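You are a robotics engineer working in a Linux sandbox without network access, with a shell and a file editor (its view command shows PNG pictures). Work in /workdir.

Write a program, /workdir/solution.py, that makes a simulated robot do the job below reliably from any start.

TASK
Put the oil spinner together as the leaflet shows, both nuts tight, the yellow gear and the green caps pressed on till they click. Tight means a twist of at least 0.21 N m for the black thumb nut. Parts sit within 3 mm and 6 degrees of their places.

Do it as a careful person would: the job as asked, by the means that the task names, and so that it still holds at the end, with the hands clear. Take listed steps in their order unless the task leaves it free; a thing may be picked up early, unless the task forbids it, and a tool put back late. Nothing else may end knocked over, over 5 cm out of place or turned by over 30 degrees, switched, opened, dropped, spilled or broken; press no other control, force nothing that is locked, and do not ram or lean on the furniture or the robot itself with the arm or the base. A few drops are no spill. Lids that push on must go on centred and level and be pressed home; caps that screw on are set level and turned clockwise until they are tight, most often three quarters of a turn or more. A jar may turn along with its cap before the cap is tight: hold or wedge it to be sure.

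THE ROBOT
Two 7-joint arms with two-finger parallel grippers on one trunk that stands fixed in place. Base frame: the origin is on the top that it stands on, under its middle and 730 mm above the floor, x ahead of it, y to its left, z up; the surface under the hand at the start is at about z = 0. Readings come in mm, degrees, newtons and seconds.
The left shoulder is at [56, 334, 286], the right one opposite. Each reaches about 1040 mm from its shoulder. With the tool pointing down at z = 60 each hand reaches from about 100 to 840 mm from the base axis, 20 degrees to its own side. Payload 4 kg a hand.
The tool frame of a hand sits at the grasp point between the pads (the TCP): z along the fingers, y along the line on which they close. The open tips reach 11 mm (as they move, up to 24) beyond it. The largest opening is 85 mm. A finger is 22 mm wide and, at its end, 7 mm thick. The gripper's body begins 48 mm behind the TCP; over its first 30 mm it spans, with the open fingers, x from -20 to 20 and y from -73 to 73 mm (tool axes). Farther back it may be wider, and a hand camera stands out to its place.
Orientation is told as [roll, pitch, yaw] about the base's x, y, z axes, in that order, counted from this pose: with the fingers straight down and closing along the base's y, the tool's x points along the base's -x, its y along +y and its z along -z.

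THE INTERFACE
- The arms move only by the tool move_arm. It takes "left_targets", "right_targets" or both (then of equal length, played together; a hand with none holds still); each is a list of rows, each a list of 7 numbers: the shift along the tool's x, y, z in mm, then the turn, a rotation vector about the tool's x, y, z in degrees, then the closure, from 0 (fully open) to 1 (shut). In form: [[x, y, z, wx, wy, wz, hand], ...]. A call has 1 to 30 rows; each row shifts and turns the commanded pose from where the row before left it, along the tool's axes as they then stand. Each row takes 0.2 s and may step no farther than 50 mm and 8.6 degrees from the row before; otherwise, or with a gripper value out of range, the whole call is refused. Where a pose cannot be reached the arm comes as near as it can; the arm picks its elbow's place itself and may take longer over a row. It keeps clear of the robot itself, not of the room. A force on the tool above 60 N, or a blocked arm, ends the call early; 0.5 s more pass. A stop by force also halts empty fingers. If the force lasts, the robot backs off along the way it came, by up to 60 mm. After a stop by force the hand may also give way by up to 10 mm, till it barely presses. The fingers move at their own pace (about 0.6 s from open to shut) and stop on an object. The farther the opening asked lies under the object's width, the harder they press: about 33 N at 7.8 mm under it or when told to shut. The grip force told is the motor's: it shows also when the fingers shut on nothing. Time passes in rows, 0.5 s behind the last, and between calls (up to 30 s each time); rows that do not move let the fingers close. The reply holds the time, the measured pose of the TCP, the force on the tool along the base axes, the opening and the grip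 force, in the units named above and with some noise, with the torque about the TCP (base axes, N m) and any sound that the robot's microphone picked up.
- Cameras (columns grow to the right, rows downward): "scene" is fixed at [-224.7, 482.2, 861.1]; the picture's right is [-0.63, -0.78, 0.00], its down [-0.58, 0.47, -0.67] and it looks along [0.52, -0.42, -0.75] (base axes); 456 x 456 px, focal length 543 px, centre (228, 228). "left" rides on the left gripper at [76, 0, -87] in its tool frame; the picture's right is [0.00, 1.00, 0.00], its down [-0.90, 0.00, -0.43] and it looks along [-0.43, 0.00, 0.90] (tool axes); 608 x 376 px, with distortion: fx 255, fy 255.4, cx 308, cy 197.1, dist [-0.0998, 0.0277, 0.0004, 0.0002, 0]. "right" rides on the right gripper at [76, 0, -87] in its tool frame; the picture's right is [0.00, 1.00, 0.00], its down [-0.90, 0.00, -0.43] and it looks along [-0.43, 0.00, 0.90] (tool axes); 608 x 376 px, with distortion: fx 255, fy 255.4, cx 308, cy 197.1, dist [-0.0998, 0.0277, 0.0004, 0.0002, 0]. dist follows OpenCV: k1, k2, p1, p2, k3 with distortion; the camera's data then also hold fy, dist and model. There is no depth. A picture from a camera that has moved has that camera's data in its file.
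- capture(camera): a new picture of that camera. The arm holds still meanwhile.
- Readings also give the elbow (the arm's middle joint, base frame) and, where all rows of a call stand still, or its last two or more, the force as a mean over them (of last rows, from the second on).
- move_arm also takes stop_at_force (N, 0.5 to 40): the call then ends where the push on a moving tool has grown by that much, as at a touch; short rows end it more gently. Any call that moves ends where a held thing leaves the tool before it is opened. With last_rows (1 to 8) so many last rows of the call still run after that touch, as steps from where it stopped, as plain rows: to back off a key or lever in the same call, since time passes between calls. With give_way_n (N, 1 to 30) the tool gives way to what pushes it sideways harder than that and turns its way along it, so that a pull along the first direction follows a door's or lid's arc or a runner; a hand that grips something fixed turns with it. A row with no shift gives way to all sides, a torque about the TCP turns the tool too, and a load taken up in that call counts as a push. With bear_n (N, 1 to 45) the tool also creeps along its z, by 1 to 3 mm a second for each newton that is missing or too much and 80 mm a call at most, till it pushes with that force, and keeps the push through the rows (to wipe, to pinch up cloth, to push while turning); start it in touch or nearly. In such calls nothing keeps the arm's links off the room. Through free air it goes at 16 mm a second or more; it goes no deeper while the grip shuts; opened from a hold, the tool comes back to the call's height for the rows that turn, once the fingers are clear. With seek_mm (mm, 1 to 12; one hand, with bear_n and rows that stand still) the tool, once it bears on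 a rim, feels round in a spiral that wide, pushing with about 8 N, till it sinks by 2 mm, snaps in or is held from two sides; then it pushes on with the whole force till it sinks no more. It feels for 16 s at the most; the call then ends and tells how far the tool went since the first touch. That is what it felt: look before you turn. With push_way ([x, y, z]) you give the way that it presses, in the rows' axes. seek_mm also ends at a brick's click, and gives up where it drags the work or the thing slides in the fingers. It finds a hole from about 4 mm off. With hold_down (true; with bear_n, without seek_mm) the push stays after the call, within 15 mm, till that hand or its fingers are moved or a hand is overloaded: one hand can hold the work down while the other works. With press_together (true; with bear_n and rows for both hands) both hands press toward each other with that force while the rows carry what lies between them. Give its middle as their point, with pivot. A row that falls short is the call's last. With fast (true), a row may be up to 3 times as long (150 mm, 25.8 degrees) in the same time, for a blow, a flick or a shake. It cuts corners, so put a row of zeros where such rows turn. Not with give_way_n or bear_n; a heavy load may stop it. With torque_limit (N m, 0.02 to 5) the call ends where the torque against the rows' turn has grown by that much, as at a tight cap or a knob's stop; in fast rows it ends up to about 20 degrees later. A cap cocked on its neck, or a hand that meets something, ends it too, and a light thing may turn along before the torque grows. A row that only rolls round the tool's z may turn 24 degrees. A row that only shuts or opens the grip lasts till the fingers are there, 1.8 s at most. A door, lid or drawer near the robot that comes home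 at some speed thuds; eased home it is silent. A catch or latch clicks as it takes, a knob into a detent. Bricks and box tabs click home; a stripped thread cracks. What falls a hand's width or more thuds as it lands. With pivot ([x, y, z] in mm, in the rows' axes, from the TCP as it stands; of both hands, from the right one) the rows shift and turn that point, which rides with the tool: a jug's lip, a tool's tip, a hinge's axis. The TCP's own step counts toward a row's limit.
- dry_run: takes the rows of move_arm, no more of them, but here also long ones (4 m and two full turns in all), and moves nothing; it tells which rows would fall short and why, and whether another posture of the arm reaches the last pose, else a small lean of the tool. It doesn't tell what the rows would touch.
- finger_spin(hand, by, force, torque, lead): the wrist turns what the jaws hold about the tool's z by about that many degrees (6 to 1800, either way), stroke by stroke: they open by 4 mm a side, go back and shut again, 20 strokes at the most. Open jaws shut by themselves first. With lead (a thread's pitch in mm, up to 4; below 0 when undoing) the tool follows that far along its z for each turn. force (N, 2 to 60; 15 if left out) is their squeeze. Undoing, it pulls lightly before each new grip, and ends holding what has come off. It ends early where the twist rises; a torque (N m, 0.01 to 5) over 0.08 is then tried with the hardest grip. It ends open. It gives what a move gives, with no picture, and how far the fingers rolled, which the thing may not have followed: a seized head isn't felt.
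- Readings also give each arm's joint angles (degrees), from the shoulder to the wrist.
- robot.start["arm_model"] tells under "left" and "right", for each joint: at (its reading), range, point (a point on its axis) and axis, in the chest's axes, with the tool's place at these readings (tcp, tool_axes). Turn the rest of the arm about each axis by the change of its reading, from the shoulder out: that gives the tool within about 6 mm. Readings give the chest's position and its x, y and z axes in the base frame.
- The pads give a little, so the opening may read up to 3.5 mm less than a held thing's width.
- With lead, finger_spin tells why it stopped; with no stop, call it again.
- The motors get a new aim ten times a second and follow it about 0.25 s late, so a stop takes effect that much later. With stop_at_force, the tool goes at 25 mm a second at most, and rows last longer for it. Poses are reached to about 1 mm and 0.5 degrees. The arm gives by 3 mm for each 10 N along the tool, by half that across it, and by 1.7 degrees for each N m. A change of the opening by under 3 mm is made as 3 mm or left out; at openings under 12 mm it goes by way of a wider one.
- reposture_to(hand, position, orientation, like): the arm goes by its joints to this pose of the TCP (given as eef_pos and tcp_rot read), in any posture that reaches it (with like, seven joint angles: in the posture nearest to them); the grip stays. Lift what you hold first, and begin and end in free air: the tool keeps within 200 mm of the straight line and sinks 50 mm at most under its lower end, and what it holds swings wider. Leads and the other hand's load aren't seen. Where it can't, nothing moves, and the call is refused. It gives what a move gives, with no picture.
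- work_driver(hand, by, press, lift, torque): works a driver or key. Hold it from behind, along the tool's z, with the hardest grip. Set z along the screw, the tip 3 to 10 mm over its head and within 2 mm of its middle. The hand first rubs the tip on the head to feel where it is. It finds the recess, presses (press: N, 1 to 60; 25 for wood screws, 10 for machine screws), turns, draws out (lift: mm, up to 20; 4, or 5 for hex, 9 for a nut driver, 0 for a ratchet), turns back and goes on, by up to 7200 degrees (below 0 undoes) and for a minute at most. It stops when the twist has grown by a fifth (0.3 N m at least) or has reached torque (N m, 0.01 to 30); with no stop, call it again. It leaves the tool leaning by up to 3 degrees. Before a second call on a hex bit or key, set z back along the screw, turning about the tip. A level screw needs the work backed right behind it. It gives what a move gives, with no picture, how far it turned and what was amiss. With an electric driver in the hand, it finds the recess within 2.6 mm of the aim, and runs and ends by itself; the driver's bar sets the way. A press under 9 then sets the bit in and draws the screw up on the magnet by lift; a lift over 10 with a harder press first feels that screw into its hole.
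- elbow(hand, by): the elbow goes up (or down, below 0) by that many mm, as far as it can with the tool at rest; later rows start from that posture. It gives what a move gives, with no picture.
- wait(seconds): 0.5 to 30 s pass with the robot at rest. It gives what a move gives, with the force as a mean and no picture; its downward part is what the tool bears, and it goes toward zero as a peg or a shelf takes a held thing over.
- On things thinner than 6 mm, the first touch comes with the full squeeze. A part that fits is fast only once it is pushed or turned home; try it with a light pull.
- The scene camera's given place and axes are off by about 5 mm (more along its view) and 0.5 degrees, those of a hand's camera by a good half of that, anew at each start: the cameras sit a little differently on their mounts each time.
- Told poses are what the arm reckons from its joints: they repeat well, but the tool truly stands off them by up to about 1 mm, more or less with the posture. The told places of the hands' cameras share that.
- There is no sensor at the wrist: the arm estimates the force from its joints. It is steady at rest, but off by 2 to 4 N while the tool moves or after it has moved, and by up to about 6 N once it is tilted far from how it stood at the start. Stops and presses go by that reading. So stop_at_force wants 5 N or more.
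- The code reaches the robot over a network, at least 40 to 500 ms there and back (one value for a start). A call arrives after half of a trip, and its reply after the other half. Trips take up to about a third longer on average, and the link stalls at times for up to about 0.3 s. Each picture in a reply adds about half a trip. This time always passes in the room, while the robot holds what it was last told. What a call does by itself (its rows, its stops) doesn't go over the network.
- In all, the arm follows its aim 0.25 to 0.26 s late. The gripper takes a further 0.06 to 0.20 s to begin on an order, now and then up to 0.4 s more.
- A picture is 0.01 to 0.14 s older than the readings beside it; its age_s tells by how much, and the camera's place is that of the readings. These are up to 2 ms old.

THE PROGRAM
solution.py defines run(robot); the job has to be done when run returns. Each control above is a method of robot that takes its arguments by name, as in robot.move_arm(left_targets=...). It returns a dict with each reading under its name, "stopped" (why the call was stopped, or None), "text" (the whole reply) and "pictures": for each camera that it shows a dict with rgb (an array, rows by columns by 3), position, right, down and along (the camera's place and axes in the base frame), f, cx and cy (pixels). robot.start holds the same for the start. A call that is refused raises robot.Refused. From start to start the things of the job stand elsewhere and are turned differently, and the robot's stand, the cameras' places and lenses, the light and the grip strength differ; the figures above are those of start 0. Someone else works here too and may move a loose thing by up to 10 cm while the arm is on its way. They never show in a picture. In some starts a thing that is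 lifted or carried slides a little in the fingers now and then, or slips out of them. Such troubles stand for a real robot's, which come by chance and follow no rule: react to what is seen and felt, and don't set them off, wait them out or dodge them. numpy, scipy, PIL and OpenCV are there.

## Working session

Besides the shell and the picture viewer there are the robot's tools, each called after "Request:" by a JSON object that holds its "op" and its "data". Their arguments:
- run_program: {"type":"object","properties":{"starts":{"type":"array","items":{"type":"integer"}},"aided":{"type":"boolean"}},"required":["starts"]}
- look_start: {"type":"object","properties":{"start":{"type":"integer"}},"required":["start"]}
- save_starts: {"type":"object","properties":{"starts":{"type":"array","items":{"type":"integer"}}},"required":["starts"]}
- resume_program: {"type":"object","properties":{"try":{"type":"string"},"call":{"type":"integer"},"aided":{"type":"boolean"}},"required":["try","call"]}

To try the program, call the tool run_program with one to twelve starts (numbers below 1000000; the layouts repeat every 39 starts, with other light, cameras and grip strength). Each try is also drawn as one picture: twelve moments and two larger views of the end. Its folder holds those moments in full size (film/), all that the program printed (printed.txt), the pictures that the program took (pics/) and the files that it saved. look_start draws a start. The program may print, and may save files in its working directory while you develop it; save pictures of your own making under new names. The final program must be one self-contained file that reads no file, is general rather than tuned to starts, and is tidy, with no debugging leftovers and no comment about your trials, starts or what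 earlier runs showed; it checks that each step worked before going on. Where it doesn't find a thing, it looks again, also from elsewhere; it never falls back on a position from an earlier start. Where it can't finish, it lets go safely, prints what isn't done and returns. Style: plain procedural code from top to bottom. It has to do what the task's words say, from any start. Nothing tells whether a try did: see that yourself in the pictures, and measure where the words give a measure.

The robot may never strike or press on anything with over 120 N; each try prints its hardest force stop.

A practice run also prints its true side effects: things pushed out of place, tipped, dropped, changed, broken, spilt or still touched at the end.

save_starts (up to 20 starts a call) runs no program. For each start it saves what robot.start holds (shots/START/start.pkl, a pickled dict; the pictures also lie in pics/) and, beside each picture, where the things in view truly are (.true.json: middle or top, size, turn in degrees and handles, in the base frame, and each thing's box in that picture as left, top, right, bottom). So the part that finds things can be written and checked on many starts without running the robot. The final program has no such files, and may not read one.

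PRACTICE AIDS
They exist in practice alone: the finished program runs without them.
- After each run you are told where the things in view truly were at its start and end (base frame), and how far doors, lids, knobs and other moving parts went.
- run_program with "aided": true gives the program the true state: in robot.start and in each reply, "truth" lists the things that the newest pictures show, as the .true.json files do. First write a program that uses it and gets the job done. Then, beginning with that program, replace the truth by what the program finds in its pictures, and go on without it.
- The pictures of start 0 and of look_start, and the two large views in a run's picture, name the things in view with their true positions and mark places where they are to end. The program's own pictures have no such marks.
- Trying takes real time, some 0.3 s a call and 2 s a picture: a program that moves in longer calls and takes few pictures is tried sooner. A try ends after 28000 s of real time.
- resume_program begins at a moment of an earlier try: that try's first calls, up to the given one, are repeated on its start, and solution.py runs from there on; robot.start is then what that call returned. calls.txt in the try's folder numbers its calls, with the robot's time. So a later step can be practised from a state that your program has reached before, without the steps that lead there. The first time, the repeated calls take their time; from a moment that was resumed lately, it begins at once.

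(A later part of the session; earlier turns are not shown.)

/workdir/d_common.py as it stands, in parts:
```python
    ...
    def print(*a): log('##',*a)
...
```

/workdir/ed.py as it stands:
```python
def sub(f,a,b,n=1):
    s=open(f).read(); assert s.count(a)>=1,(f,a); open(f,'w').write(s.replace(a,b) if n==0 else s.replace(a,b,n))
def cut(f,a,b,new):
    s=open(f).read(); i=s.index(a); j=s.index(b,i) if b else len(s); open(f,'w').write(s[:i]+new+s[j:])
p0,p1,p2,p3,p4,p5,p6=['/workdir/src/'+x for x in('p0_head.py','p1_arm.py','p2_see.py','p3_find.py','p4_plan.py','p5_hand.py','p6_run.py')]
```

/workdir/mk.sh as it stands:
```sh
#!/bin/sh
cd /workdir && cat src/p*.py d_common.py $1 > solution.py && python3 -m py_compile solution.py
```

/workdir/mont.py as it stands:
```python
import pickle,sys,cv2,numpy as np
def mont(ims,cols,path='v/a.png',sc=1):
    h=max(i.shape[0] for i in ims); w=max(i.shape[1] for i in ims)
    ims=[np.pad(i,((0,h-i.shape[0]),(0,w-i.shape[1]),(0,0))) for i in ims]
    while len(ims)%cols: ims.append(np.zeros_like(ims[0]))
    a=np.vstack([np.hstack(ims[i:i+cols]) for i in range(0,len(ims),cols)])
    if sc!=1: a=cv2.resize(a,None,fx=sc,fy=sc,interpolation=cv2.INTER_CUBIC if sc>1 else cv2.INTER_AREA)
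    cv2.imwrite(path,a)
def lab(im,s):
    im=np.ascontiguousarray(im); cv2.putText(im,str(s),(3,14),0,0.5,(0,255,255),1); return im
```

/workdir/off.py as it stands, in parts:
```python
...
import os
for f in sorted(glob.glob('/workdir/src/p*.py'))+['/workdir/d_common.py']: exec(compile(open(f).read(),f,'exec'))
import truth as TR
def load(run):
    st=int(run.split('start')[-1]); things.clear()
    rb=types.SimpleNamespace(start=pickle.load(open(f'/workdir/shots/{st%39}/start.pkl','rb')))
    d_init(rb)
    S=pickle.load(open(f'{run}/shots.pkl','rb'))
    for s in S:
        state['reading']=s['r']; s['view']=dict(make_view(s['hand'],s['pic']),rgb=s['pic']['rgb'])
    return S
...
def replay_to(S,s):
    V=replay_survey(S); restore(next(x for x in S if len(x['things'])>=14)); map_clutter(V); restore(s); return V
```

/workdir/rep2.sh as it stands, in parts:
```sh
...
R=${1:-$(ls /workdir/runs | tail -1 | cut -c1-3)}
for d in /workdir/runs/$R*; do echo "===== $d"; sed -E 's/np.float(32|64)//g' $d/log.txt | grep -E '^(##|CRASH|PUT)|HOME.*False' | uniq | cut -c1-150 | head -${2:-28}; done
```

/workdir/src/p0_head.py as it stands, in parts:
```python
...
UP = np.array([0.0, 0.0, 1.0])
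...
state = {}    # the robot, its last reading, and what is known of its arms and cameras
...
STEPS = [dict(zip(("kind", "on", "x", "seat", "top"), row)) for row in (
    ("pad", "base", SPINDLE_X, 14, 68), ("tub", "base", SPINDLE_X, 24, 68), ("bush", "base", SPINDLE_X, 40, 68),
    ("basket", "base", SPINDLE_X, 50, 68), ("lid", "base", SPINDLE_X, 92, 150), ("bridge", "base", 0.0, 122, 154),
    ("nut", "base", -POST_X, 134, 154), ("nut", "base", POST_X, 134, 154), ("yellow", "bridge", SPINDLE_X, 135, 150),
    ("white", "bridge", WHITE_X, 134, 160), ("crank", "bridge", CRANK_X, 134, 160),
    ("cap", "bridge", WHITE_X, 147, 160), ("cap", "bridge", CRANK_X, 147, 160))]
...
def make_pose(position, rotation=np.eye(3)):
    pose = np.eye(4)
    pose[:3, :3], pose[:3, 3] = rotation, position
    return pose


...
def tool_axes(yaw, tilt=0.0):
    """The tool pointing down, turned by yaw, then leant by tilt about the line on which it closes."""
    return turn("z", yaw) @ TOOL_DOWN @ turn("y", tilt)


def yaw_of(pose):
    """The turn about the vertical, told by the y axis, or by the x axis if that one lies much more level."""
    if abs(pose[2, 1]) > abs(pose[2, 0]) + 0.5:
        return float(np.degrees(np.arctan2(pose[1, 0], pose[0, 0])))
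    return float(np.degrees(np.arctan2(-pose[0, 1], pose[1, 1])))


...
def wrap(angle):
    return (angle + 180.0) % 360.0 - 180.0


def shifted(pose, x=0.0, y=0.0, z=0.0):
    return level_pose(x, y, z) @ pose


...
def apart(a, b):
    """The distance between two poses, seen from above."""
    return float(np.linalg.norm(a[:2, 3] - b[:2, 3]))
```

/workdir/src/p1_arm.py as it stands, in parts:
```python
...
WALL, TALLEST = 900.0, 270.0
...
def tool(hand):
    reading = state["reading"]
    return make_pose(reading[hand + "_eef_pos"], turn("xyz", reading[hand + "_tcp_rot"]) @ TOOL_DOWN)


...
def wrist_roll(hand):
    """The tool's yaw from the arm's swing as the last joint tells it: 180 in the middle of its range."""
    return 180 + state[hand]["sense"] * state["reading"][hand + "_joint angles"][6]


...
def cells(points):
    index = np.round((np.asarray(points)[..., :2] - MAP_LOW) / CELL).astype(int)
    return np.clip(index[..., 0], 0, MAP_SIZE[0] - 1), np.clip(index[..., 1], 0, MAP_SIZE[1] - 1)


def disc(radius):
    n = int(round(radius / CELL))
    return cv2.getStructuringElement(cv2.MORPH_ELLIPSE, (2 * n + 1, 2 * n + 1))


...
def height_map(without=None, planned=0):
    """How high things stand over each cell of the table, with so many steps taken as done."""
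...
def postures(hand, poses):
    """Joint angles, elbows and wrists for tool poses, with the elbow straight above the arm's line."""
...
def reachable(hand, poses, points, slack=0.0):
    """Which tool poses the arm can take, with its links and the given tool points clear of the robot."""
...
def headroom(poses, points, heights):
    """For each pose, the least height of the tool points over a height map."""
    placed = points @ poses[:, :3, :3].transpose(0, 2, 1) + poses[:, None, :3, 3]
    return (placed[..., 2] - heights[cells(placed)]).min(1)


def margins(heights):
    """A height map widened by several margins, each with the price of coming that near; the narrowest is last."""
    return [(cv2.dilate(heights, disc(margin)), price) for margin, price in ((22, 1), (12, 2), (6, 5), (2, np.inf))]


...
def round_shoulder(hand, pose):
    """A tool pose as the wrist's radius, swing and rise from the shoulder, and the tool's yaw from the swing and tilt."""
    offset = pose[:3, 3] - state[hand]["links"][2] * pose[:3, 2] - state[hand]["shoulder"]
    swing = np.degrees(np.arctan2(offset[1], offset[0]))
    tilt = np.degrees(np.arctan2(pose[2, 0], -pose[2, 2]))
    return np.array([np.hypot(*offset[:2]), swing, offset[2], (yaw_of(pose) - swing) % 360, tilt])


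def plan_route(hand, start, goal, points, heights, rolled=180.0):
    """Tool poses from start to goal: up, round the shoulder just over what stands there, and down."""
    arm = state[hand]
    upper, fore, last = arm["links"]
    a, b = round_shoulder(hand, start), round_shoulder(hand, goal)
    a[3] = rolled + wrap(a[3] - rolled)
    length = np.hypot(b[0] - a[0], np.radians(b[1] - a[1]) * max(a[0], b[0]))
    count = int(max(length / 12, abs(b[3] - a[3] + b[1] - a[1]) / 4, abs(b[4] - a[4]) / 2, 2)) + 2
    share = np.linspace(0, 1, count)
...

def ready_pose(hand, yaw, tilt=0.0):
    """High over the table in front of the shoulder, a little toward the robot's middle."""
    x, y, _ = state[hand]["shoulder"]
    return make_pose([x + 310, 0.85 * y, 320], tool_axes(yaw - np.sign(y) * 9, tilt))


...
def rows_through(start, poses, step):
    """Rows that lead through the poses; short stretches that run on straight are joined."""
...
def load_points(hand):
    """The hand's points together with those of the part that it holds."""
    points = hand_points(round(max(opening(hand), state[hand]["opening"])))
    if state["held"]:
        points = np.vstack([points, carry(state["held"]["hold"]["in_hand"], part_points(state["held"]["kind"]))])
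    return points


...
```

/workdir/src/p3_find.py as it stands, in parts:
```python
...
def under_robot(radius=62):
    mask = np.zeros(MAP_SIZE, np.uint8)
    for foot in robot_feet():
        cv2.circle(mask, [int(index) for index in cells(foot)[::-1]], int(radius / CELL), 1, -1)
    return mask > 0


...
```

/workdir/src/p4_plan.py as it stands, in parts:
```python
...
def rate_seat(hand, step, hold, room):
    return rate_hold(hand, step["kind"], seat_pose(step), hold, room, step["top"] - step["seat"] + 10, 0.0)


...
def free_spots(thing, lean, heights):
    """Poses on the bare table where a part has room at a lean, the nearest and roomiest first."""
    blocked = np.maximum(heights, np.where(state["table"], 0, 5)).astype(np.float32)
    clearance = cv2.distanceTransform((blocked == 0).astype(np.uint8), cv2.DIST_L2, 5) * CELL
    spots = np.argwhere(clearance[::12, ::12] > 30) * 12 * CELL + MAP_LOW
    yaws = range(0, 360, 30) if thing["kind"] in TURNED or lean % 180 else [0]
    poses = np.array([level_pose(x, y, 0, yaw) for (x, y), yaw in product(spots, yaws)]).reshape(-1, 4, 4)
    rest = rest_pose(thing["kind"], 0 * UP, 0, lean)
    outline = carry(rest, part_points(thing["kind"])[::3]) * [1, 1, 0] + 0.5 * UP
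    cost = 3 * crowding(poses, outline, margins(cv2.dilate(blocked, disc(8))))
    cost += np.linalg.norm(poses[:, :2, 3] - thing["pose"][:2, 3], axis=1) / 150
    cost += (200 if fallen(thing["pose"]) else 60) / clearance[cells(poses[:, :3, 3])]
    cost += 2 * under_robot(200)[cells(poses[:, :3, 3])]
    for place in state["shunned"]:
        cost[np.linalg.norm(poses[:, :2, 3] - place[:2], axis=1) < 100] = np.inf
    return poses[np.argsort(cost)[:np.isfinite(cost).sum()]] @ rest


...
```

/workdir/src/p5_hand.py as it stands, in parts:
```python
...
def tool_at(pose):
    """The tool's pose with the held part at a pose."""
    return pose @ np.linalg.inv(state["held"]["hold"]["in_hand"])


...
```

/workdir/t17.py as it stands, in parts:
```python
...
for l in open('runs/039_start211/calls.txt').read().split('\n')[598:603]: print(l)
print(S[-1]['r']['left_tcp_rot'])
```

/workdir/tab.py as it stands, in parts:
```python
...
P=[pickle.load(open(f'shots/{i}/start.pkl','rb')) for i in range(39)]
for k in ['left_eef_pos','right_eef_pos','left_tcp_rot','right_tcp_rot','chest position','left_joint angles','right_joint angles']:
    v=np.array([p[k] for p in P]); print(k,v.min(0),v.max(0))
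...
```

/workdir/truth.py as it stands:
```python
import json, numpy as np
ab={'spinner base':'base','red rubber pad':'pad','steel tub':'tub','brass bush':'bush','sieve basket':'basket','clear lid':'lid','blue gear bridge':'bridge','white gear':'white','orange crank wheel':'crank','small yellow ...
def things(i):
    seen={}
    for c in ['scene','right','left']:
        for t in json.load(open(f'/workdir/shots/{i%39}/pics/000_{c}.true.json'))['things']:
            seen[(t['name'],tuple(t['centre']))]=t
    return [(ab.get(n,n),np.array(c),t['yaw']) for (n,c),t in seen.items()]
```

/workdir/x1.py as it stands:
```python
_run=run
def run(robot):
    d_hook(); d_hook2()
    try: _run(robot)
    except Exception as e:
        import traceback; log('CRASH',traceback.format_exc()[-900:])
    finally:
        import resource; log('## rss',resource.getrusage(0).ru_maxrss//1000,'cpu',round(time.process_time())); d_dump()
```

```bash
cd /workdir; sed -E 's/np.float(32|64)//g' runs/045_start318/log.txt | grep -A26 -m1 "== STEP yellow" | grep -v "follow/" | cut -c1-260;  sed -E 's/np.float(32|64)//g' runs/045_start318/log.txt | grep "make_fast r" | tail -2 | cut -c1-300; cat > t28.py <<'E'
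from off import *
S=load('runs/045_start318')
s=[x for x in S if x['n']==231][0]; replay_to(S,s)
h='left'; state[h]['opening']=13
print(s['r']['left_joint angles'],s['r']['left_elbow'],s['r']['left_tcp_rot'], tool(h)[:3,3])
th=state['held']; step=STEPS[2]
seat=rate_seat(h,step,th['hold'],margins(height_map(th)))
over=shifted(seat['pose'],z=step['top']-step['seat']+8); goal=tool_at(over)
pts=load_points(h); H=height_map(th)
r=plan_route(h,tool(h),goal,pts,H,wrist_roll(h))
for p in r: print(p[:3,3].round(),round(yaw_of(p)),headroom(p[None],pts,H).round(), postures(h,p[None])[0].round())
print(len(rows_through(tool(h),r,30.)))
E
python3 t28.py
```

```text
== STEP yellow
TAKE yellow right cost 1.0 tilt 0 w 22 open 36.0
553 t1245 set_fingers/take r [304.4, -197.6, 79.1] F [1.7, -0.5, 1.9] op 85.2 0.1  ['stops so far: 1']
555 t1246 set_fingers/take r [304.4, -197.6, 79.1] F [1.9, -0.7, 1.8] op 36.4 0.1  ['stops so far: 1']
560 t1252 lower/take r [302.4, -194.3, 30.4] F [1.6, -1.8, 3.0] op 36.4 0.1  ['stops so far: 1']
565 t1256 set_fingers/take r [302.5, -194.4, 27.7] F [0.6, 0.0, 2.0] op 22.4 20.4  ['stops so far: 1']
     true-believed yellow [0.4 0.2 0. ] tilt 0
     seen-believed [((0.58), [-0.0, -0.5, -0.4]), ((0.54), [-0.9, -0.4, 1.5]), ((0.4), [0.5, 0.1, 9.0])] used [0. 0. 0.] col -1.00
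     true-believed yellow [ 1.  -0.2 -0.2] tilt 0
     seen-believed [((0.61), [0.3, -0.4, -0.5]), ((0.58), [-0.5, -0.3, 0.6]), ((0.36), [0.5, -0.1, 8.6])] used [0. 0. 0.] col -1.00
574 t1269 lower/slide_on r [244.5, -24.0, 163.9] F [0.8, -0.5, 2.1] op 22.4 20.2 z=136.2 ['stops so far: 1', 'stopped in row 18 (right hand): FORCE']
575 t1272 lower/put_on r [245.4, -23.0, 158.2] F [0.3, -3.5, 24.1] op 22.4 19.8 z=130.5 ['stops so far: 1']
594 t1303 lower/make_fast r [244.6, -23.7, 183.4] F [1.3, 0.0, 1.6] op 0.0 13.5  ['stops so far: 1']
595 t1308 lower/make_fast r [245.8, -22.0, 181.8] F [1.3, -0.7, 3.2] op 0.0 15.4  ['heard: snap', 'stops so far: 1', 'stopped in row 19 (right hand): FORCE']
[58.4, 43.1, -18.2, 96.9, 17.8, 43.2, 4.9] [214.9, 90.1, 595.0] [0.3, -0.2, 90.0] [ 223.5 -124.9   56.3]
[ 224. -125.  100.] 90 [73.] [[70. 37.  0. 96. -0. 48. 20.]]
[ 225. -125.  100.] 90 [73.] [[70. 37.  0. 96.  0. 48. 20.]]
[ 260. -197.  100.] 93 [73.] [[69. 46.  0. 77.  0. 57. 18.]]
[ 297. -268.  100.] 96 [73.] [[68. 56.  0. 54.  0. 70. 16.]]
[ 310. -276.   86.] 99 [59.] [[68. 59.  0. 51.  0. 70. 14.]]
[ 315. -264.   88.] 101 [62.] [[67. 57.  0. 54.  0. 69. 12.]]
[ 320. -252.  102.] 104 [76.] [[66. 55.  0. 56.  0. 69. 10.]]
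[ 325. -239.  102.] 107 [76.] [[65. 54.  0. 59.  0. 67.  8.]]
[ 319. -207.  110.] 110 [61.] [[64. 49.  0. 68.  0. 63.  6.]]
[ 283. -115.  110.] 113 [84.] [[63. 37.  0. 92.  0. 50.  4.]]
[244. -25. 110.] 116 [16.] [[ 63.  28.   0. 112.   0.  41.   2.]]
[244. -25. 110.] 116 [16.] [[ 63.  28.   0. 112.   0.  41.   2.]]
[244. -25. 102.] 116 [8.] [[ 63.  29.   0. 112.   0.  39.   2.]]
24
```

```bash
cd /workdir; cp -r src src_old7; python3 - <<'E'
from ed import *
cut(p1,'def plan_route(','def ready_pose(','''def sweep(hand, a, b, bulge, sink, points, heights):
    """Tool poses round the shoulder from a to b, just over a height map, and their cost; None if there is no such way.

    The way bulges outward by so much, and may sink to its lower end's height at once.
    """
    arm = state[hand]
    upper, fore, last = arm["links"]
    length = np.hypot(b[0] - a[0], np.radians(b[1] - a[1]) * max(a[0], b[0]))
    count = int(max(length / 12, abs(bulge) / 5, abs(b[3] - a[3] + b[1] - a[1]) / 4, abs(b[4] - a[4]) / 2, 2)) + 2
    share = np.linspace(0, 1, count)
    radius, swing, up, yaw, tilt = (a + share[:, None] * (b - a)).T
    if sink:
        up[1:-1] = up.min()
    poses = np.array([make_pose([0, 0, 0], tool_axes(y + s, t)) for y, s, t in zip(yaw, swing, tilt)])
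    outward = np.stack([np.cos(np.radians(swing)), np.sin(np.radians(swing)), 0 * swing], 1)
    ramp = 14 * np.maximum(0, abs(np.arange(count)[:, None] - np.arange(count)) - 2)
    inward = np.minimum(share, 1 - share)
    aside = bulge * np.minimum(1, 4 * inward)
    wary, midway = np.maximum(heights, state["big things"]), np.hypot(length * inward, aside) > 60
    least, lack = up.mean(), np.zeros(count)
    for _ in range(5):
        up = np.minimum((up + lack - ramp).max(1), 420)
        out = np.clip(radius + aside, 150 + 0.27 * up, np.sqrt((upper + fore - 5) ** 2 - up ** 2))
        up = np.maximum(up, np.sqrt(np.maximum(256 ** 2 - out ** 2, 0)))
        poses[:, :3, 3] = arm["shoulder"] + last * poses[:, :3, 2] + out[:, None] * outward + up[:, None] * UP
        for some, under in ((midway, wary), (~midway, heights)):
            lack[some] = np.maximum(0, 16 - headroom(poses[some], points, under))
        if lack.max() < 3:
            return (up.mean() + 0.15 * abs(bulge), list(poses)) if reachable(hand, poses, points, 1.0).all() else None
    return None


def plan_route(hand, start, goal, points, heights, rolled=180.0):
    """Tool poses from start to goal: up, round the shoulder just over what stands there, and down."""
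    a, b = round_shoulder(hand, start), round_shoulder(hand, goal)
    a[3] = rolled + wrap(a[3] - rolled)
    wide = np.maximum(heights, cv2.dilate(heights * (heights < WALL), disc(14)))
    best = np.inf, None
    for sink, bulge in product([True, False] if state["held"] else [False], (0, -90, 90, -200, 200, -330)):
        least = min(a[2], b[2]) if sink else (a[2] + b[2]) / 2
        if least + 0.15 * abs(bulge) + 15 < best[0]:
            best = min(best, sweep(hand, a, b, bulge, sink, points, wide) or best, key=lambda way: way[0])
    if best[1] is None:
        return None
    first, final = (shifted(end, z=max(0, near[2, 3] - end[2, 3]) * (1.0 if apart(end, near) < 3 else 0.5))
                    for end, near in ((start, best[1][0]), (goal, best[1][-1])))
    return [first] + best[1] + [final, goal]


''')
sub(p1,'    least, lack = up.mean(), np.zeros(count)\n','    lack = np.zeros(count)\n')
sub(p4,'''    cost += 2 * under_robot(200)[cells(poses[:, :3, 3])]
''','''    cost += 2 * under_robot(200)[cells(poses[:, :3, 3])]
    cost += 2 * (headroom(poses, outline, cv2.dilate(state["big things"], disc(50))) < 0)
''')
E
python3 t28.py; cat sim.py | head -60; cat simall.sh
```

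```text
[58.4, 43.1, -18.2, 96.9, 17.8, 43.2, 4.9] [214.9, 90.1, 595.0] [0.3, -0.2, 90.0] [ 223.5 -124.9   56.3]
[ 224. -125.  100.] 90 [73.] [[70. 37.  0. 96. -0. 48. 20.]]
[ 225. -125.  100.] 90 [73.] [[70. 37.  0. 96.  0. 48. 20.]]
[ 233. -141.  100.] 91 [73.] [[70. 39.  0. 92.  0. 50. 19.]]
[ 240. -157.  100.] 91 [73.] [[70. 41.  0. 88.  0. 52. 19.]]
[ 248. -172.   86.] 92 [59.] [[70. 44.  0. 85.  0. 52. 19.]]
[ 256. -188.   72.] 93 [45.] [[69. 47.  0. 81.  0. 52. 18.]]
[ 263. -204.   64.] 93 [37.] [[69. 49.  0. 77.  0. 54. 18.]]
[ 271. -219.   64.] 94 [37.] [[69. 51.  0. 73.  0. 56. 17.]]
[ 279. -235.   64.] 94 [37.] [[69. 53.  0. 68.  0. 59. 17.]]
[ 288. -251.   64.] 95 [37.] [[69. 56.  0. 63.  0. 62. 16.]]
[ 296. -266.   56.] 96 [30.] [[68. 59.  0. 57.  0. 64. 16.]]
[ 304. -282.   56.] 96 [30.] [[68. 61.  0. 51.  0. 67. 15.]]
[ 307. -283.   56.] 97 [30.] [[68. 62.  0. 50.  0. 68. 15.]]
[ 308. -281.   56.] 98 [30.] [[68. 62.  0. 51.  0. 68. 15.]]
[ 310. -278.   56.] 98 [30.] [[68. 61.  0. 52.  0. 67. 14.]]
[ 311. -275.   56.] 99 [30.] [[68. 61.  0. 53.  0. 67. 14.]]
[ 312. -273.   56.] 99 [30.] [[67. 61.  0. 53.  0. 66. 13.]]
[ 313. -270.   56.] 100 [30.] [[67. 60.  0. 54.  0. 66. 13.]]
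[ 314. -267.   56.] 101 [30.] [[67. 60.  0. 55.  0. 65. 12.]]
[ 315. -265.   56.] 101 [30.] [[67. 60.  0. 55.  0. 65. 12.]]
[ 316. -262.   56.] 102 [30.] [[67. 59.  0. 56.  0. 65. 11.]]
[ 317. -259.   56.] 103 [30.] [[66. 59.  0. 57.  0. 64. 11.]]
[ 318. -256.   56.] 103 [30.] [[66. 59.  0. 58.  0. 64. 11.]]
[ 319. -254.   56.] 104 [30.] [[66. 58.  0. 58.  0. 63. 10.]]
[ 320. -251.   56.] 104 [30.] [[66. 58.  0. 59.  0. 63. 10.]]
[ 321. -248.   56.] 105 [30.] [[66. 58.  0. 60.  0. 63.  9.]]
[ 322. -246.   56.] 106 [30.] [[65. 57.  0. 60.  0. 62.  9.]]
[ 323. -243.   56.] 106 [30.] [[65. 57.  0. 61.  0. 62.  8.]]
[ 324. -240.   56.] 107 [30.] [[65. 57.  0. 62.  0. 62.  8.]]
[ 325. -237.   56.] 108 [30.] [[65. 57.  0. 62.  0. 61.  7.]]
[ 326. -235.   64.] 108 [37.] [[65. 56.  0. 63.  0. 62.  7.]]
[ 327. -232.   70.] 109 [44.] [[65. 55.  0. 63.  0. 62.  7.]]
[ 326. -225.   84.] 109 [58.] [[64. 53.  0. 64.  0. 63.  6.]]
[ 318. -205.   98.] 110 [49.] [[64. 49.  0. 70.  0. 61.  6.]]
[ 311. -184.  112.] 111 [63.] [[64. 46.  0. 75.  0. 60.  5.]]
[ 303. -164.  126.] 111 [100.] [[64. 42.  0. 79.  0. 59.  5.]]
[ 295. -144.  140.] 112 [114.] [[64. 39.  0. 83.  0. 58.  4.]]
[ 287. -124.  140.] 113 [114.] [[63. 36.  0. 88.  0. 56.  4.]]
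[ 279. -104.  140.] 113 [56.] [[63. 34.  0. 93.  0. 54.  3.]]
[270. -84. 140.] 114 [16.] [[63. 31.  0. 97.  0. 52.  3.]]
[262. -64. 140.] 115 [56.] [[ 63.  29.   0. 101.   0.  50.   3.]]
[253. -45. 140.] 115 [74.] [[ 63.  27.   0. 106.   0.  48.   2.]]
[244. -25. 140.] 116 [46.] [[ 63.  24.   0. 110.   0.  46.   2.]]
[244. -25. 140.] 116 [46.] [[ 63.  24.   0. 110.   0.  46.   2.]]
[244. -25. 102.] 116 [8.] [[ 63.  29.   0. 112.   0.  39.   2.]]
29
# kinematic dry run of the planner over all layouts
exec(open('off.py').read())
import json,time
class Fake:
    class Refused(Exception): pass
def fake_command(name,**k):
    r=state['reading']; r.update(stopped=None,text='')
    h=k.get('hand') or ('left' if 'left_targets' in k else 'right'); P=tool(h)
    if name=='move_arm':
        for row in k[h+'_targets']:
            P=P@nudge(np.array(row[:6])); w=85*(1-row[6])
        r[h+'_opening']=max(w,FK['k']) if w<FK['k'] else w; r[h+'_grasp_force']=25
    elif name=='reposture_to': P=make_pose(k['position'],turn('xyz',k['orientation'])@TOOL_DOWN)
    r[h+'_eef_pos']=P[:3,3]; r[h+'_tcp_rot']=Rotation.from_matrix(P[:3,:3]@TOOL_DOWN).as_euler('xyz',degrees=True)
    j,e,w=postures(h,P[None]); r[h+'_elbow']=e[0]; r[h+'_joint angles']=j[0]
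    return r
FK={'k':50}; scan_edges=lambda *a:None; examine=lambda t:None
command=fake_command; look=lambda c:None; measure=lambda *a:None; check_hold=lambda *a:None
def refine_fit(views,group,*a,**k):
    for t in group: t['support']=0.7
_take=take
def take(thing,way):
    FK['k']=way['width']; tilt=np.degrees(np.arccos(min(1,-way['in_hand'][2,2]))); OUT.append('%s:%s%.0f%s'%(thing['kind'],way['hand'][0],way['cost'],'/t%d'%round(tilt) if tilt>1 else '')); _take(thing,way)
_sd=set_down
def set_down(h,p): OUT[-1]+='>(%d,%d)'%tuple(p[:2,3]); _sd(h,p)
def lower(hand,depth,step=1.5,force=6):
    follow(hand,[shifted(tool(hand),z=-(depth-(10 if step==2.0 else 5 if step==1.5 else 0)))]); return False
print=lambda *a:None
def setup(i):
    things.clear(); rb=Fake(); rb.start=pickle.load(open(f'shots/{i}/start.pkl','rb')); d_init(rb); state['reading']=dict(rb.start)
    for c in ['scene','right','left']: d_truth(json.load(open(f'shots/{i}/pics/000_{c}.true.json'))['things'])
    L=state.pop('leaf',None) or {9:(634,610),12:(634,610),20:(634,10),22:(634,210)}[i]; d_stub(*L[:2])
def on_peg(views,thing,step): thing['pose']=seat_pose(step); thing['fast']=True; return True
def screw_down(hand,thing,step): set_fingers(hand,44); rise(hand,25)
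search_fit=lambda *a:None
if __name__=='__main__':
  for i in map(int,sys.argv[1:]):
    setup(i); OUT=[]; t0=time.time()
    try:
        cl=state['clutter']; state['clutter']=0*cl
        for h in HANDS: park(h)
        state['clutter']=cl; clear_base(); OUT.append('|')
        for step in STEPS:
            if not any(t['kind']==step['kind'] and not t['step'] for t in things): OUT.append('NO-'+step['kind']); continue
            do_step(step)
        for h in HANDS: park(h)
    except Trouble as e: OUT.append('FAIL '+str(e))
    builtins.print(i,'%.0fs'%(time.time()-t0),' '.join(OUT),flush=True)
cd /workdir; (python3 sim.py $(seq 0 2 38) > v/s1.txt 2>&1 &  python3 sim.py $(seq 1 2 37) > v/s2.txt 2>&1; wait) ; cat v/s1.txt v/s2.txt | sort -n > v/s.txt
python3 - <<'P'
import re
for l in open('/workdir/v/s.txt'):
    print(re.sub(r' \w+:[lr][0-4](?= |$)','',l.strip())[:300])
P
```

```bash
cd /workdir; sed -i 's/0.15 \* abs(bulge)/0.3 * abs(bulge)/g' src/p1_arm.py; python3 t28.py | head -20; time sh simall.sh
```

```text
[58.4, 43.1, -18.2, 96.9, 17.8, 43.2, 4.9] [214.9, 90.1, 595.0] [0.3, -0.2, 90.0] [ 223.5 -124.9   56.3]
[ 224. -125.  100.] 90 [73.] [[70. 37.  0. 96. -0. 48. 20.]]
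[ 225. -125.  100.] 90 [73.] [[70. 37.  0. 96.  0. 48. 20.]]
[ 233. -137.  100.] 91 [73.] [[70. 38.  0. 92.  0. 49. 19.]]
[ 242. -150.  100.] 93 [73.] [[69. 40.  0. 89.  0. 51. 18.]]
[ 250. -162.   86.] 94 [59.] [[69. 43.  0. 87.  0. 51. 17.]]
[ 259. -174.   72.] 95 [45.] [[69. 45.  0. 84.  0. 51. 16.]]
[ 266. -182.   64.] 97 [33.] [[68. 47.  0. 82.  0. 51. 15.]]
[ 268. -176.   64.] 98 [38.] [[68. 47.  0. 83.  0. 50. 14.]]
[ 270. -171.   64.] 99 [38.] [[67. 46.  0. 84.  0. 50. 13.]]
[ 271. -165.   70.] 101 [44.] [[67. 45.  0. 85.  0. 50. 12.]]
[ 273. -160.   84.] 102 [58.] [[67. 44.  0. 85.  0. 51. 11.]]
[ 274. -154.   98.] 104 [72.] [[66. 42.  0. 86.  0. 53. 10.]]
[ 276. -149.  112.] 105 [86.] [[66. 40.  0. 86.  0. 54.  9.]]
[ 277. -143.  126.] 106 [100.] [[65. 39.  0. 86.  0. 55.  8.]]
[ 279. -138.  140.] 108 [114.] [[65. 37.  0. 86.  0. 57.  7.]]
[ 280. -132.  140.] 109 [114.] [[65. 37.  0. 87.  0. 56.  6.]]
[ 275. -114.  140.] 110 [114.] [[64. 34.  0. 91.  0. 54.  6.]]
[268. -91. 140.] 112 [16.] [[64. 32.  0. 96.  0. 52.  5.]]
[260. -69. 140.] 113 [56.] [[ 63.  29.   0. 101.   0.  50.   4.]]
0 24s | bridge:r9>(420,-180) yellow:r9/t20>(444,84) cap:r8/t10>(444,-84)
1 18s | nut:l9 cap:l6/t10>(444,300)
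2 22s bridge:l4>(564,443) |
3 22s bridge:l2>(588,539) | bush:l8/t20>(156,-132) nut:l9/t20>(276,516) nut:l8/t10>(444,372)
4 23s | bridge:l7>(420,-59) nut:l9 cap:l5
5 27s nut:l15/t30>(-12,612) nut:l6/t10>(444,492) | pad:r11/t8 bush:l6/t8 bridge:l7>(348,564) white:r7 FAIL no hand can take the crank wheel
6 21s | bridge:r8 white:r10/t20>(60,-612)
7 16s | pad:r5/t8 bridge:r7 nut:l9/t20>(396,228) cap:r6/t10>(444,156) cap:r12
8 13s | bridge:r7 cap:l5
9 24s bridge:l2>(444,851) | bush:r1>(324,228) yellow:r1>(348,300) white:l8/t8 crank:l14/t30>(61,610) cap:l5
10 19s bridge:l2>(348,540) | white:r7/t8 cap:r8/t10>(420,108) cap:l11
11 21s bridge:l2>(276,636) | pad:r9/t20>(156,132) pad:l5/t8 bush:l5/t8 nut:l6/t10>(444,420) yellow:r1>(204,84) crank:l5/t8
12 22s | pad:r9/t20>(372,396) bush:r1>(324,228) nut:l18/t30>(420,900) yellow:l4/t10>(324,444) white:r1>(324,228) cap:l11/t20>(420,828)
13 20s cap:r9/t20>(300,-60) | pad:r23/t20>(252,-252) white:l7/t8 cap:l10
14 22s bridge:l2>(227,588) | bush:r9/t20>(228,-84) crank:l7/t8 cap:r12/t20>(396,84) cap:r6/t10>(396,252)
15 24s bridge:l7>(36,-156) | cap:l5 cap:l5
16 19s bridge:l2>(563,468) | nut:l11/t20>(444,276) cap:l5
17 17s | pad:l5/t8 white:r13/t30>(60,-612) crank:r6/t8
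18 19s | bush:r6/t8 bridge:l9 cap:l7/t10>(324,-228)
19 23s bridge:r1>(156,132) | bush:r5 nut:r8/t10>(444,108)
20 19s bridge:l1>(587,372) | nut:r5/t10>(156,132)
21 23s bridge:l7>(491,540) | nut:r5>(396,252) crank:l5 cap:l4/t10>(156,-132)
22 26s bridge:r2>(444,180) nut:l5>(420,396) | nut:r13/t30>(300,492) crank:r9/t20>(157,133) cap:r10
23 25s | pad:r5/t10>(180,-108) pad:r3/t8 bridge:r13 yellow:l7/t10>(276,-12) crank:r5/t10>(178,-109)
24 22s bridge:r2>(420,131) | nut:r1>(204,36) nut:r17/t20>(420,348) cap:l11/t20>(420,300)
25 13s | bush:r13/t8
26 18s bridge:l1>(395,492) | pad:l3/t8 NO-bush nut:l15/t30>(444,348)
27 20s | bridge:l9>(420,-107) NO-nut cap:l10
28 30s bush:l9/t20>(372,-60) | pad:r13/t30>(-60,-588) bridge:l9>(252,156) nut:l9 white:l4/t8 crank:r14/t30>(-61,-586)
29 16s | pad:l4/t8
30 24s bridge:l7>(563,468) | nut:l8/t10>(444,228) yellow:l6/t10>(444,-36) white:l4/t10>(156,-132) cap:l5
31 20s bridge:r2>(60,180) |
32 13s | pad:l5/t8 crank:r1>(324,230) cap:l10 cap:l6/t10>(420,564)
33 19s | bridge:l7 yellow:l8/t20>(156,-132) white:l4/t8 crank:l12/t20>(350,-324) cap:r16/t20>(444,-36) cap:r8/t10>(444,132)
34 21s | bush:r13/t8 bridge:l8>(420,-252) white:l4/t8
35 19s | bridge:l7>(444,35)
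36 19s | bridge:l7>(444,-36) nut:r5/t10>(276,300) yellow:l5 cap:l5
37 21s bridge:l7>(563,276) | pad:r9/t20>(324,-468) nut:l8/t10>(444,12) white:l7/t8
38 16s | white:l7/t8 cap:l5 cap:r5
real	6m52.135s
user	13m6.591s
sys	0m5.270s
```

```bash
cd /workdir; sed "s#/workdir/src/#/workdir/src_old7/#" off.py > off_old.py; sed "s/off.py/off_old.py/" sim.py > sim_old.py; python3 sim_old.py 5; python3 sim.py 5; python3 - <<'E'
import json
for c in ['scene','right','left']:
    print([(t['name'],t['centre']) for t in json.load(open(f'/workdir/shots/5/pics/000_{c}.true.json'))['things']])
E
```

```text
5 24s nut:l15/t30>(-12,612) nut:l6/t10>(444,492) | pad:r11/t8 tub:l1 bush:l6/t8 basket:l0 lid:l1 bridge:l7>(348,564) bridge:l0 nut:l1 nut:l1 yellow:l1 white:r7 FAIL no hand can take the crank wheel
5 24s nut:l15/t30>(-12,612) nut:l6/t10>(444,492) | pad:r11/t8 tub:l1 bush:l6/t8 basket:l0 lid:l1 bridge:l7>(348,564) bridge:l0 nut:l1 nut:l1 yellow:l1 white:r7 FAIL no hand can take the crank wheel
[('spinner base', [298.0, 309.0, 77.0]), ('red rubber pad', [21.0, 182.0, 5.0]), ('steel tub', [171.0, 597.0, 37.0]), ('brass bush', [194.0, -2.0, 5.0]), ('sieve basket', [338.0, 573.0, 50.0]), ('clear lid', [490.0, 31.0, 13.0]), ('blue gear bridge', [405.0, 311.0, 19.0]), ('white gear', [160.0, 241.0, 6.0]), ('orange crank wheel', [229.0, -88.0, 23.0]), ('small yellow gear', [251.0, 8.0, 12.0]), ('black thumb nut', [152.0, 371.0, 8.0]), ('black thumb nut', [460.0, 339.0, 8.0]), ('green axle cap', [178.0, 460.0, 9.0]), ('green axle cap', [382.0, 125.0, 9.0]), ('leaflet', [609.0, 369.0, 133.0]), ('short brown divider', [432.0, -180.0, 27.0])]
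[('spinner base', [298.0, 309.0, 77.0]), ('red rubber pad', [21.0, 182.0, 5.0]), ('steel tub', [171.0, 597.0, 37.0]), ('brass bush', [194.0, -2.0, 5.0]), ('sieve basket', [338.0, 573.0, 50.0]), ('clear lid', [490.0, 31.0, 13.0]), ('blue gear bridge', [405.0, 311.0, 19.0]), ('white gear', [160.0, 241.0, 6.0]), ('orange crank wheel', [229.0, -88.0, 23.0]), ('small yellow gear', [251.0, 8.0, 12.0]), ('black thumb nut', [152.0, 371.0, 8.0]), ('black thumb nut', [460.0, 339.0, 8.0]), ('green axle cap', [178.0, 460.0, 9.0]), ('green axle cap', [382.0, 125.0, 9.0]), ('leaflet', [609.0, 369.0, 133.0]), ('short brown divider', [432.0, -180.0, 27.0])]
[('spinner base', [298.0, 309.0, 77.0]), ('red rubber pad', [21.0, 182.0, 5.0]), ('steel tub', [171.0, 597.0, 37.0]), ('brass bush', [194.0, -2.0, 5.0]), ('sieve basket', [338.0, 573.0, 50.0]), ('clear lid', [490.0, 31.0, 13.0]), ('blue gear bridge', [405.0, 311.0, 19.0]), ('white gear', [160.0, 241.0, 6.0]), ('orange crank wheel', [229.0, -88.0, 23.0]), ('small yellow gear', [251.0, 8.0, 12.0]), ('black thumb nut', [152.0, 371.0, 8.0]), ('black thumb nut', [460.0, 339.0, 8.0]), ('green axle cap', [178.0, 460.0, 9.0]), ('green axle cap', [382.0, 125.0, 9.0]), ('leaflet', [609.0, 369.0, 133.0]), ('short brown divider', [432.0, -180.0, 27.0])]
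```

```bash
cd /workdir; ./mk.sh x1.py
```

```text
(no output)
```

Request:
{"op": "run_program", "data": {"starts": [323,324,325,326,327,328], "aided": true}}

```text
start 323: the program ran to its end; ended at 1658 s after 648 calls; force stops 0; side effects: none; picture: runs/046_start323/film.png
truly, at the start (base frame, mm): spinner base middle [295.0, 326.0, 77.0], turned -95.0 degrees; red rubber pad middle [151.0, 299.0, 5.0], turned 9.0 degrees; steel tub middle [137.0, 511.0, 37.0], turned -4.0 degrees; brass bush middle [302.0, 71.0, 5.0], turned -134.0 degrees; sieve basket middle [422.0, 670.0, 50.0], turned 136.0 degrees; clear lid middle [428.0, -7.0, 13.0], turned -89.0 degrees; blue gear bridge middle [410.0, 330.0, 19.0], turned -88.0 degrees; white gear middle [292.0, 1.0, 6.0], turned 10.0 degrees; orange crank wheel middle [133.0, -50.0, 23.0], turned 124.0 degrees; small yellow gear middle [85.0, 186.0, 12.0], turned -70.0 degrees; black thumb nut middle [480.0, 540.0, 8.0], turned -49.0 degrees; black thumb nut middle [484.0, 419.0, 8.0], turned -141.0 degrees; green axle cap middle [395.0, 100.0, 9.0], turned -150.0 degrees; green axle cap middle [388.0, 539.0, 9.0], turned -29.0 degrees; pink fried cracker middle [346.0, -180.0, 38.0], turned -90.0 degrees; yellow fried cracker middle [290.0, -180.0, 38.0], turned -90.0 degrees
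truly, at the end (base frame, mm): spinner base middle [295.0, 326.0, 77.0], turned -95.0 degrees; steel tub middle [298.0, 355.0, 61.0], turned -128.0 degrees; sieve basket middle [298.0, 354.0, 100.0], turned 94.0 degrees; clear lid middle [298.0, 356.0, 105.0], turned -31.0 degrees; blue gear bridge middle [295.0, 326.0, 141.0], turned -96.0 degrees; white gear middle [296.0, 325.0, 140.0], turned 155.0 degrees; orange crank wheel middle [291.0, 276.0, 157.0], turned -95.0 degrees; small yellow gear middle [298.0, 354.0, 147.0], turned 85.0 degrees; black thumb nut middle [306.0, 446.0, 142.0], turned -168.0 degrees; black thumb nut middle [284.0, 205.0, 142.0], turned -8.0 degrees; green axle cap middle [290.0, 276.0, 156.0], turned 152.0 degrees; green axle cap middle [295.0, 325.0, 156.0], turned -12.0 degrees

start 324: the program ran to its end; ended at 2073 s after 876 calls; force stops 0; side effects: none; picture: runs/046_start324/film.png
truly, at the start (base frame, mm): spinner base middle [159.0, 666.0, 77.0], turned 134.0 degrees; red rubber pad middle [187.0, 411.0, 5.0], turned -65.0 degrees; steel tub middle [257.0, 997.0, 37.0], turned -9.0 degrees; brass bush middle [214.0, 333.0, 5.0], turned -74.0 degrees; sieve basket middle [416.0, 845.0, 50.0], turned -90.0 degrees; clear lid middle [482.0, 299.0, 13.0], turned 178.0 degrees; blue gear bridge middle [424.0, 599.0, 19.0], turned -78.0 degrees; white gear middle [231.0, 278.0, 6.0], turned 108.0 degrees; orange crank wheel middle [336.0, 311.0, 23.0], turned 1.0 degrees; small yellow gear middle [274.0, 386.0, 12.0], turned 106.0 degrees; black thumb nut middle [563.0, 879.0, 8.0], turned -90.0 degrees; black thumb nut middle [325.0, 481.0, 8.0], turned -59.0 degrees; green axle cap middle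 [448.0, 417.0, 9.0], turned 34.0 degrees; green axle cap middle [510.0, 821.0, 9.0], turned 23.0 degrees; short brown divider middle [432.0, 120.0, 27.0], turned -90.0 degrees; long cream divider middle [470.0, 120.0, 27.0], turned -90.0 degrees
truly, at the end (base frame, mm): spinner base middle [159.0, 666.0, 77.0], turned 135.0 degrees; steel tub middle [181.0, 646.0, 61.0], turned 18.0 degrees; sieve basket middle [180.0, 646.0, 100.0], turned -74.0 degrees; clear lid middle [180.0, 647.0, 105.0], turned -108.0 degrees; blue gear bridge middle [160.0, 667.0, 141.0], turned 134.0 degrees; white gear middle [159.0, 668.0, 140.0], turned -57.0 degrees; orange crank wheel middle [124.0, 704.0, 157.0], turned 135.0 degrees; small yellow gear middle [180.0, 646.0, 147.0], turned -149.0 degrees; black thumb nut middle [244.0, 580.0, 142.0], turned -88.0 degrees; black thumb nut middle [75.0, 752.0, 142.0], turned -29.0 degrees; green axle cap middle [124.0, 704.0, 156.0], turned -172.0 degrees; green axle cap middle [159.0, 668.0, 156.0], turned -28.0 degrees

start 325: the program ran to its end; ended at 1515 s after 721 calls; force stops 0; side effects: none; picture: runs/046_start325/film.png
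truly, at the start (base frame, mm): spinner base middle [206.0, 98.0, 77.0], turned -92.0 degrees; red rubber pad middle [93.0, -37.0, 5.0], turned -105.0 degrees; steel tub middle [142.0, 477.0, 37.0], turned -96.0 degrees; sieve basket middle [435.0, 448.0, 50.0], turned 101.0 degrees; clear lid middle [382.0, -155.0, 13.0], turned -89.0 degrees; blue gear bridge middle [352.0, 166.0, 19.0], turned -90.0 degrees; white gear middle [322.0, -286.0, 6.0], turned -68.0 degrees; orange crank wheel middle [186.0, -169.0, 23.0], turned -85.0 degrees; small yellow gear middle [119.0, -174.0, 12.0], turned 125.0 degrees; black thumb nut middle [283.0, 353.0, 8.0], turned -56.0 degrees; black thumb nut middle [355.0, -30.0, 8.0], turned 14.0 degrees; green axle cap middle [234.0, -94.0, 9.0], turned -66.0 degrees; leaflet middle [582.0, 124.0, 133.0], turned -90.0 degrees
truly, at the end (base frame, mm): spinner base middle [206.0, 97.0, 77.0], turned -92.0 degrees; steel tub middle [207.0, 127.0, 61.0], turned 113.0 degrees; sieve basket middle [207.0, 126.0, 100.0], turned 39.0 degrees; clear lid middle [208.0, 126.0, 105.0], turned -75.0 degrees; blue gear bridge middle [207.0, 97.0, 141.0], turned -92.0 degrees; white gear middle [207.0, 96.0, 140.0], turned 110.0 degrees; orange crank wheel middle [206.0, 46.0, 157.0], turned -91.0 degrees; small yellow gear middle [207.0, 126.0, 147.0], turned -150.0 degrees; black thumb nut middle [210.0, 218.0, 142.0], turned -93.0 degrees; black thumb nut middle [203.0, -23.0, 142.0], turned -10.0 degrees; green axle cap middle [207.0, 96.0, 155.0], turned 145.0 degrees; green axle cap middle [206.0, 46.0, 155.0], turned -56.0 degrees

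start 326: the program ran to its end; ended at 1573 s after 735 calls; force stops 0; side effects: none; picture: runs/046_start326/film.png
truly, at the start (base frame, mm): spinner base middle [251.0, 134.0, 77.0], turned -94.0 degrees; red rubber pad middle [242.0, -76.0, 5.0], turned -122.0 degrees; steel tub middle [205.0, 401.0, 37.0], turned -92.0 degrees; brass bush middle [105.0, 40.0, 5.0], turned -108.0 degrees; sieve basket middle [399.0, 489.0, 50.0], turned 176.0 degrees; clear lid middle [405.0, -149.0, 13.0], turned -86.0 degrees; blue gear bridge middle [385.0, 174.0, 19.0], turned -94.0 degrees; white gear middle [153.0, -140.0, 6.0], turned -156.0 degrees; orange crank wheel middle [108.0, -230.0, 23.0], turned 66.0 degrees; small yellow gear middle [420.0, -11.0, 12.0], turned -83.0 degrees; black thumb nut middle [314.0, 395.0, 8.0], turned 60.0 degrees; black thumb nut middle [135.0, 106.0, 8.0], turned -108.0 degrees; green axle cap middle [454.0, 88.0, 9.0], turned -167.0 degrees; green axle cap middle [443.0, 256.0, 9.0], turned 150.0 degrees; leaflet middle [584.0, 160.0, 133.0], turned -90.0 degrees
truly, at the end (base frame, mm): spinner base middle [250.0, 134.0, 77.0], turned -94.0 degrees; steel tub middle [253.0, 162.0, 61.0], turned -36.0 degrees; sieve basket middle [253.0, 162.0, 100.0], turned 105.0 degrees; clear lid middle [252.0, 162.0, 105.0], turned -57.0 degrees; blue gear bridge middle [250.0, 133.0, 141.0], turned -94.0 degrees; white gear middle [250.0, 132.0, 140.0], turned -160.0 degrees; orange crank wheel middle [246.0, 82.0, 157.0], turned -94.0 degrees; small yellow gear middle [253.0, 162.0, 147.0], turned -2.0 degrees; black thumb nut middle [242.0, 13.0, 142.0], turned -48.0 degrees; black thumb nut middle [259.0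, 255.0, 142.0], turned -73.0 degrees; green axle cap middle [293.0, 94.0, 23.0], turned -104.0 degrees; green axle cap middle [443.0, 256.0, 9.0], turned 150.0 degrees

start 327: the program ran to its end; ended at 1875 s after 961 calls; force stops 0; side effects: none; picture: runs/046_start327/film.png
truly, at the start (base frame, mm): spinner base middle [294.0, 91.0, 77.0], turned -90.0 degrees; red rubber pad middle [210.0, -124.0, 5.0], turned -40.0 degrees; steel tub middle [257.0, 409.0, 37.0], turned 150.0 degrees; brass bush middle [298.0, -126.0, 5.0], turned 116.0 degrees; sieve basket middle [442.0, 470.0, 50.0], turned 114.0 degrees; clear lid middle [491.0, -206.0, 13.0], turned 82.0 degrees; blue gear bridge middle [387.0, 92.0, 19.0], turned -88.0 degrees; white gear middle [157.0, 5.0, 6.0], turned 47.0 degrees; orange crank wheel middle [232.0, -271.0, 23.0], turned 38.0 degrees; small yellow gear middle [369.0, -124.0, 12.0], turned 99.0 degrees; black thumb nut middle [180.0, 199.0, 8.0], turned -107.0 degrees; black thumb nut middle [154.0, 85.0, 8.0], turned -79.0 degrees; green axle cap middle [450.0, 164.0, 9.0], turned -43.0 degrees; green axle cap middle [446.0, 231.0, 9.0], turned -170.0 degrees; leaflet middle [600.0, 103.0, 133.0], turned -89.0 degrees; short brown divider middle [432.0, -380.0, 27.0], turned -90.0 degrees
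truly, at the end (base frame, mm): spinner base middle [294.0, 91.0, 77.0], turned -90.0 degrees; steel tub middle [294.0, 119.0, 61.0], turned -41.0 degrees; sieve basket middle [293.0, 120.0, 100.0], turned 43.0 degrees; clear lid middle [294.0, 120.0, 105.0], turned 65.0 degrees; blue gear bridge middle [294.0, 92.0, 141.0], turned -90.0 degrees; white gear middle [294.0, 91.0, 140.0], turned 4.0 degrees; orange crank wheel middle [294.0, 41.0, 157.0], turned -85.0 degrees; small yellow gear middle [293.0, 120.0, 147.0], turned 149.0 degrees; black thumb nut middle [294.0, -30.0, 142.0], turned 128.0 degrees; black thumb nut middle [293.0, 212.0, 142.0], turned -91.0 degrees; green axle cap middle [294.0, 91.0, 156.0], turned 65.0 degrees; green axle cap middle [294.0, 41.0, 156.0], turned 158.0 degrees

start 328: the program ran to its end; ended at 1335 s after 648 calls; force stops 0; side effects: none; picture: runs/046_start328/film.png
truly, at the start (base frame, mm): spinner base middle [306.0, 87.0, 77.0], turned -86.0 degrees; red rubber pad middle [91.0, 125.0, 5.0], turned 10.0 degrees; steel tub middle [241.0, 399.0, 37.0], turned -66.0 degrees; brass bush middle [273.0, -128.0, 5.0], turned -129.0 degrees; sieve basket middle [440.0, 401.0, 50.0], turned 165.0 degrees; clear lid middle [433.0, -180.0, 13.0], turned -86.0 degrees; blue gear bridge middle [416.0, 125.0, 19.0], turned -92.0 degrees; white gear middle [190.0, 76.0, 6.0], turned -179.0 degrees; orange crank wheel middle [97.0, -104.0, 23.0], turned -177.0 degrees; small yellow gear middle [198.0, -73.0, 12.0], turned 75.0 degrees; black thumb nut middle [501.0, 285.0, 8.0], turned -70.0 degrees; black thumb nut middle [607.0, 371.0, 8.0], turned -25.0 degrees; green axle cap middle [480.0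, 117.0, 9.0], turned 100.0 degrees; green axle cap middle [454.0, -64.0, 9.0], turned -44.0 degrees; short brown divider middle [432.0, -380.0, 27.0], turned -90.0 degrees; long cream divider middle [470.0, -380.0, 27.0], turned -90.0 degrees
truly, at the end (base frame, mm): spinner base middle [306.0, 87.0, 77.0], turned -86.0 degrees; steel tub middle [304.0, 115.0, 61.0], turned -32.0 degrees; sieve basket middle [304.0, 116.0, 100.0], turned 109.0 degrees; clear lid middle [304.0, 115.0, 105.0], turned -67.0 degrees; blue gear bridge middle [305.0, 88.0, 141.0], turned -86.0 degrees; white gear middle [305.0, 87.0, 140.0], turned -116.0 degrees; orange crank wheel middle [308.0, 37.0, 157.0], turned -86.0 degrees; small yellow gear middle [304.0, 116.0, 147.0], turned 78.0 degrees; black thumb nut middle [297.0, 207.0, 142.0], turned 25.0 degrees; black thumb nut middle [314.0, -34.0, 142.0], turned 174.0 degrees; green axle cap middle [309.0, 37.0, 156.0], turned -171.0 degrees; green axle cap middle [306.0, 87.0, 156.0], turned -52.0 degrees
```

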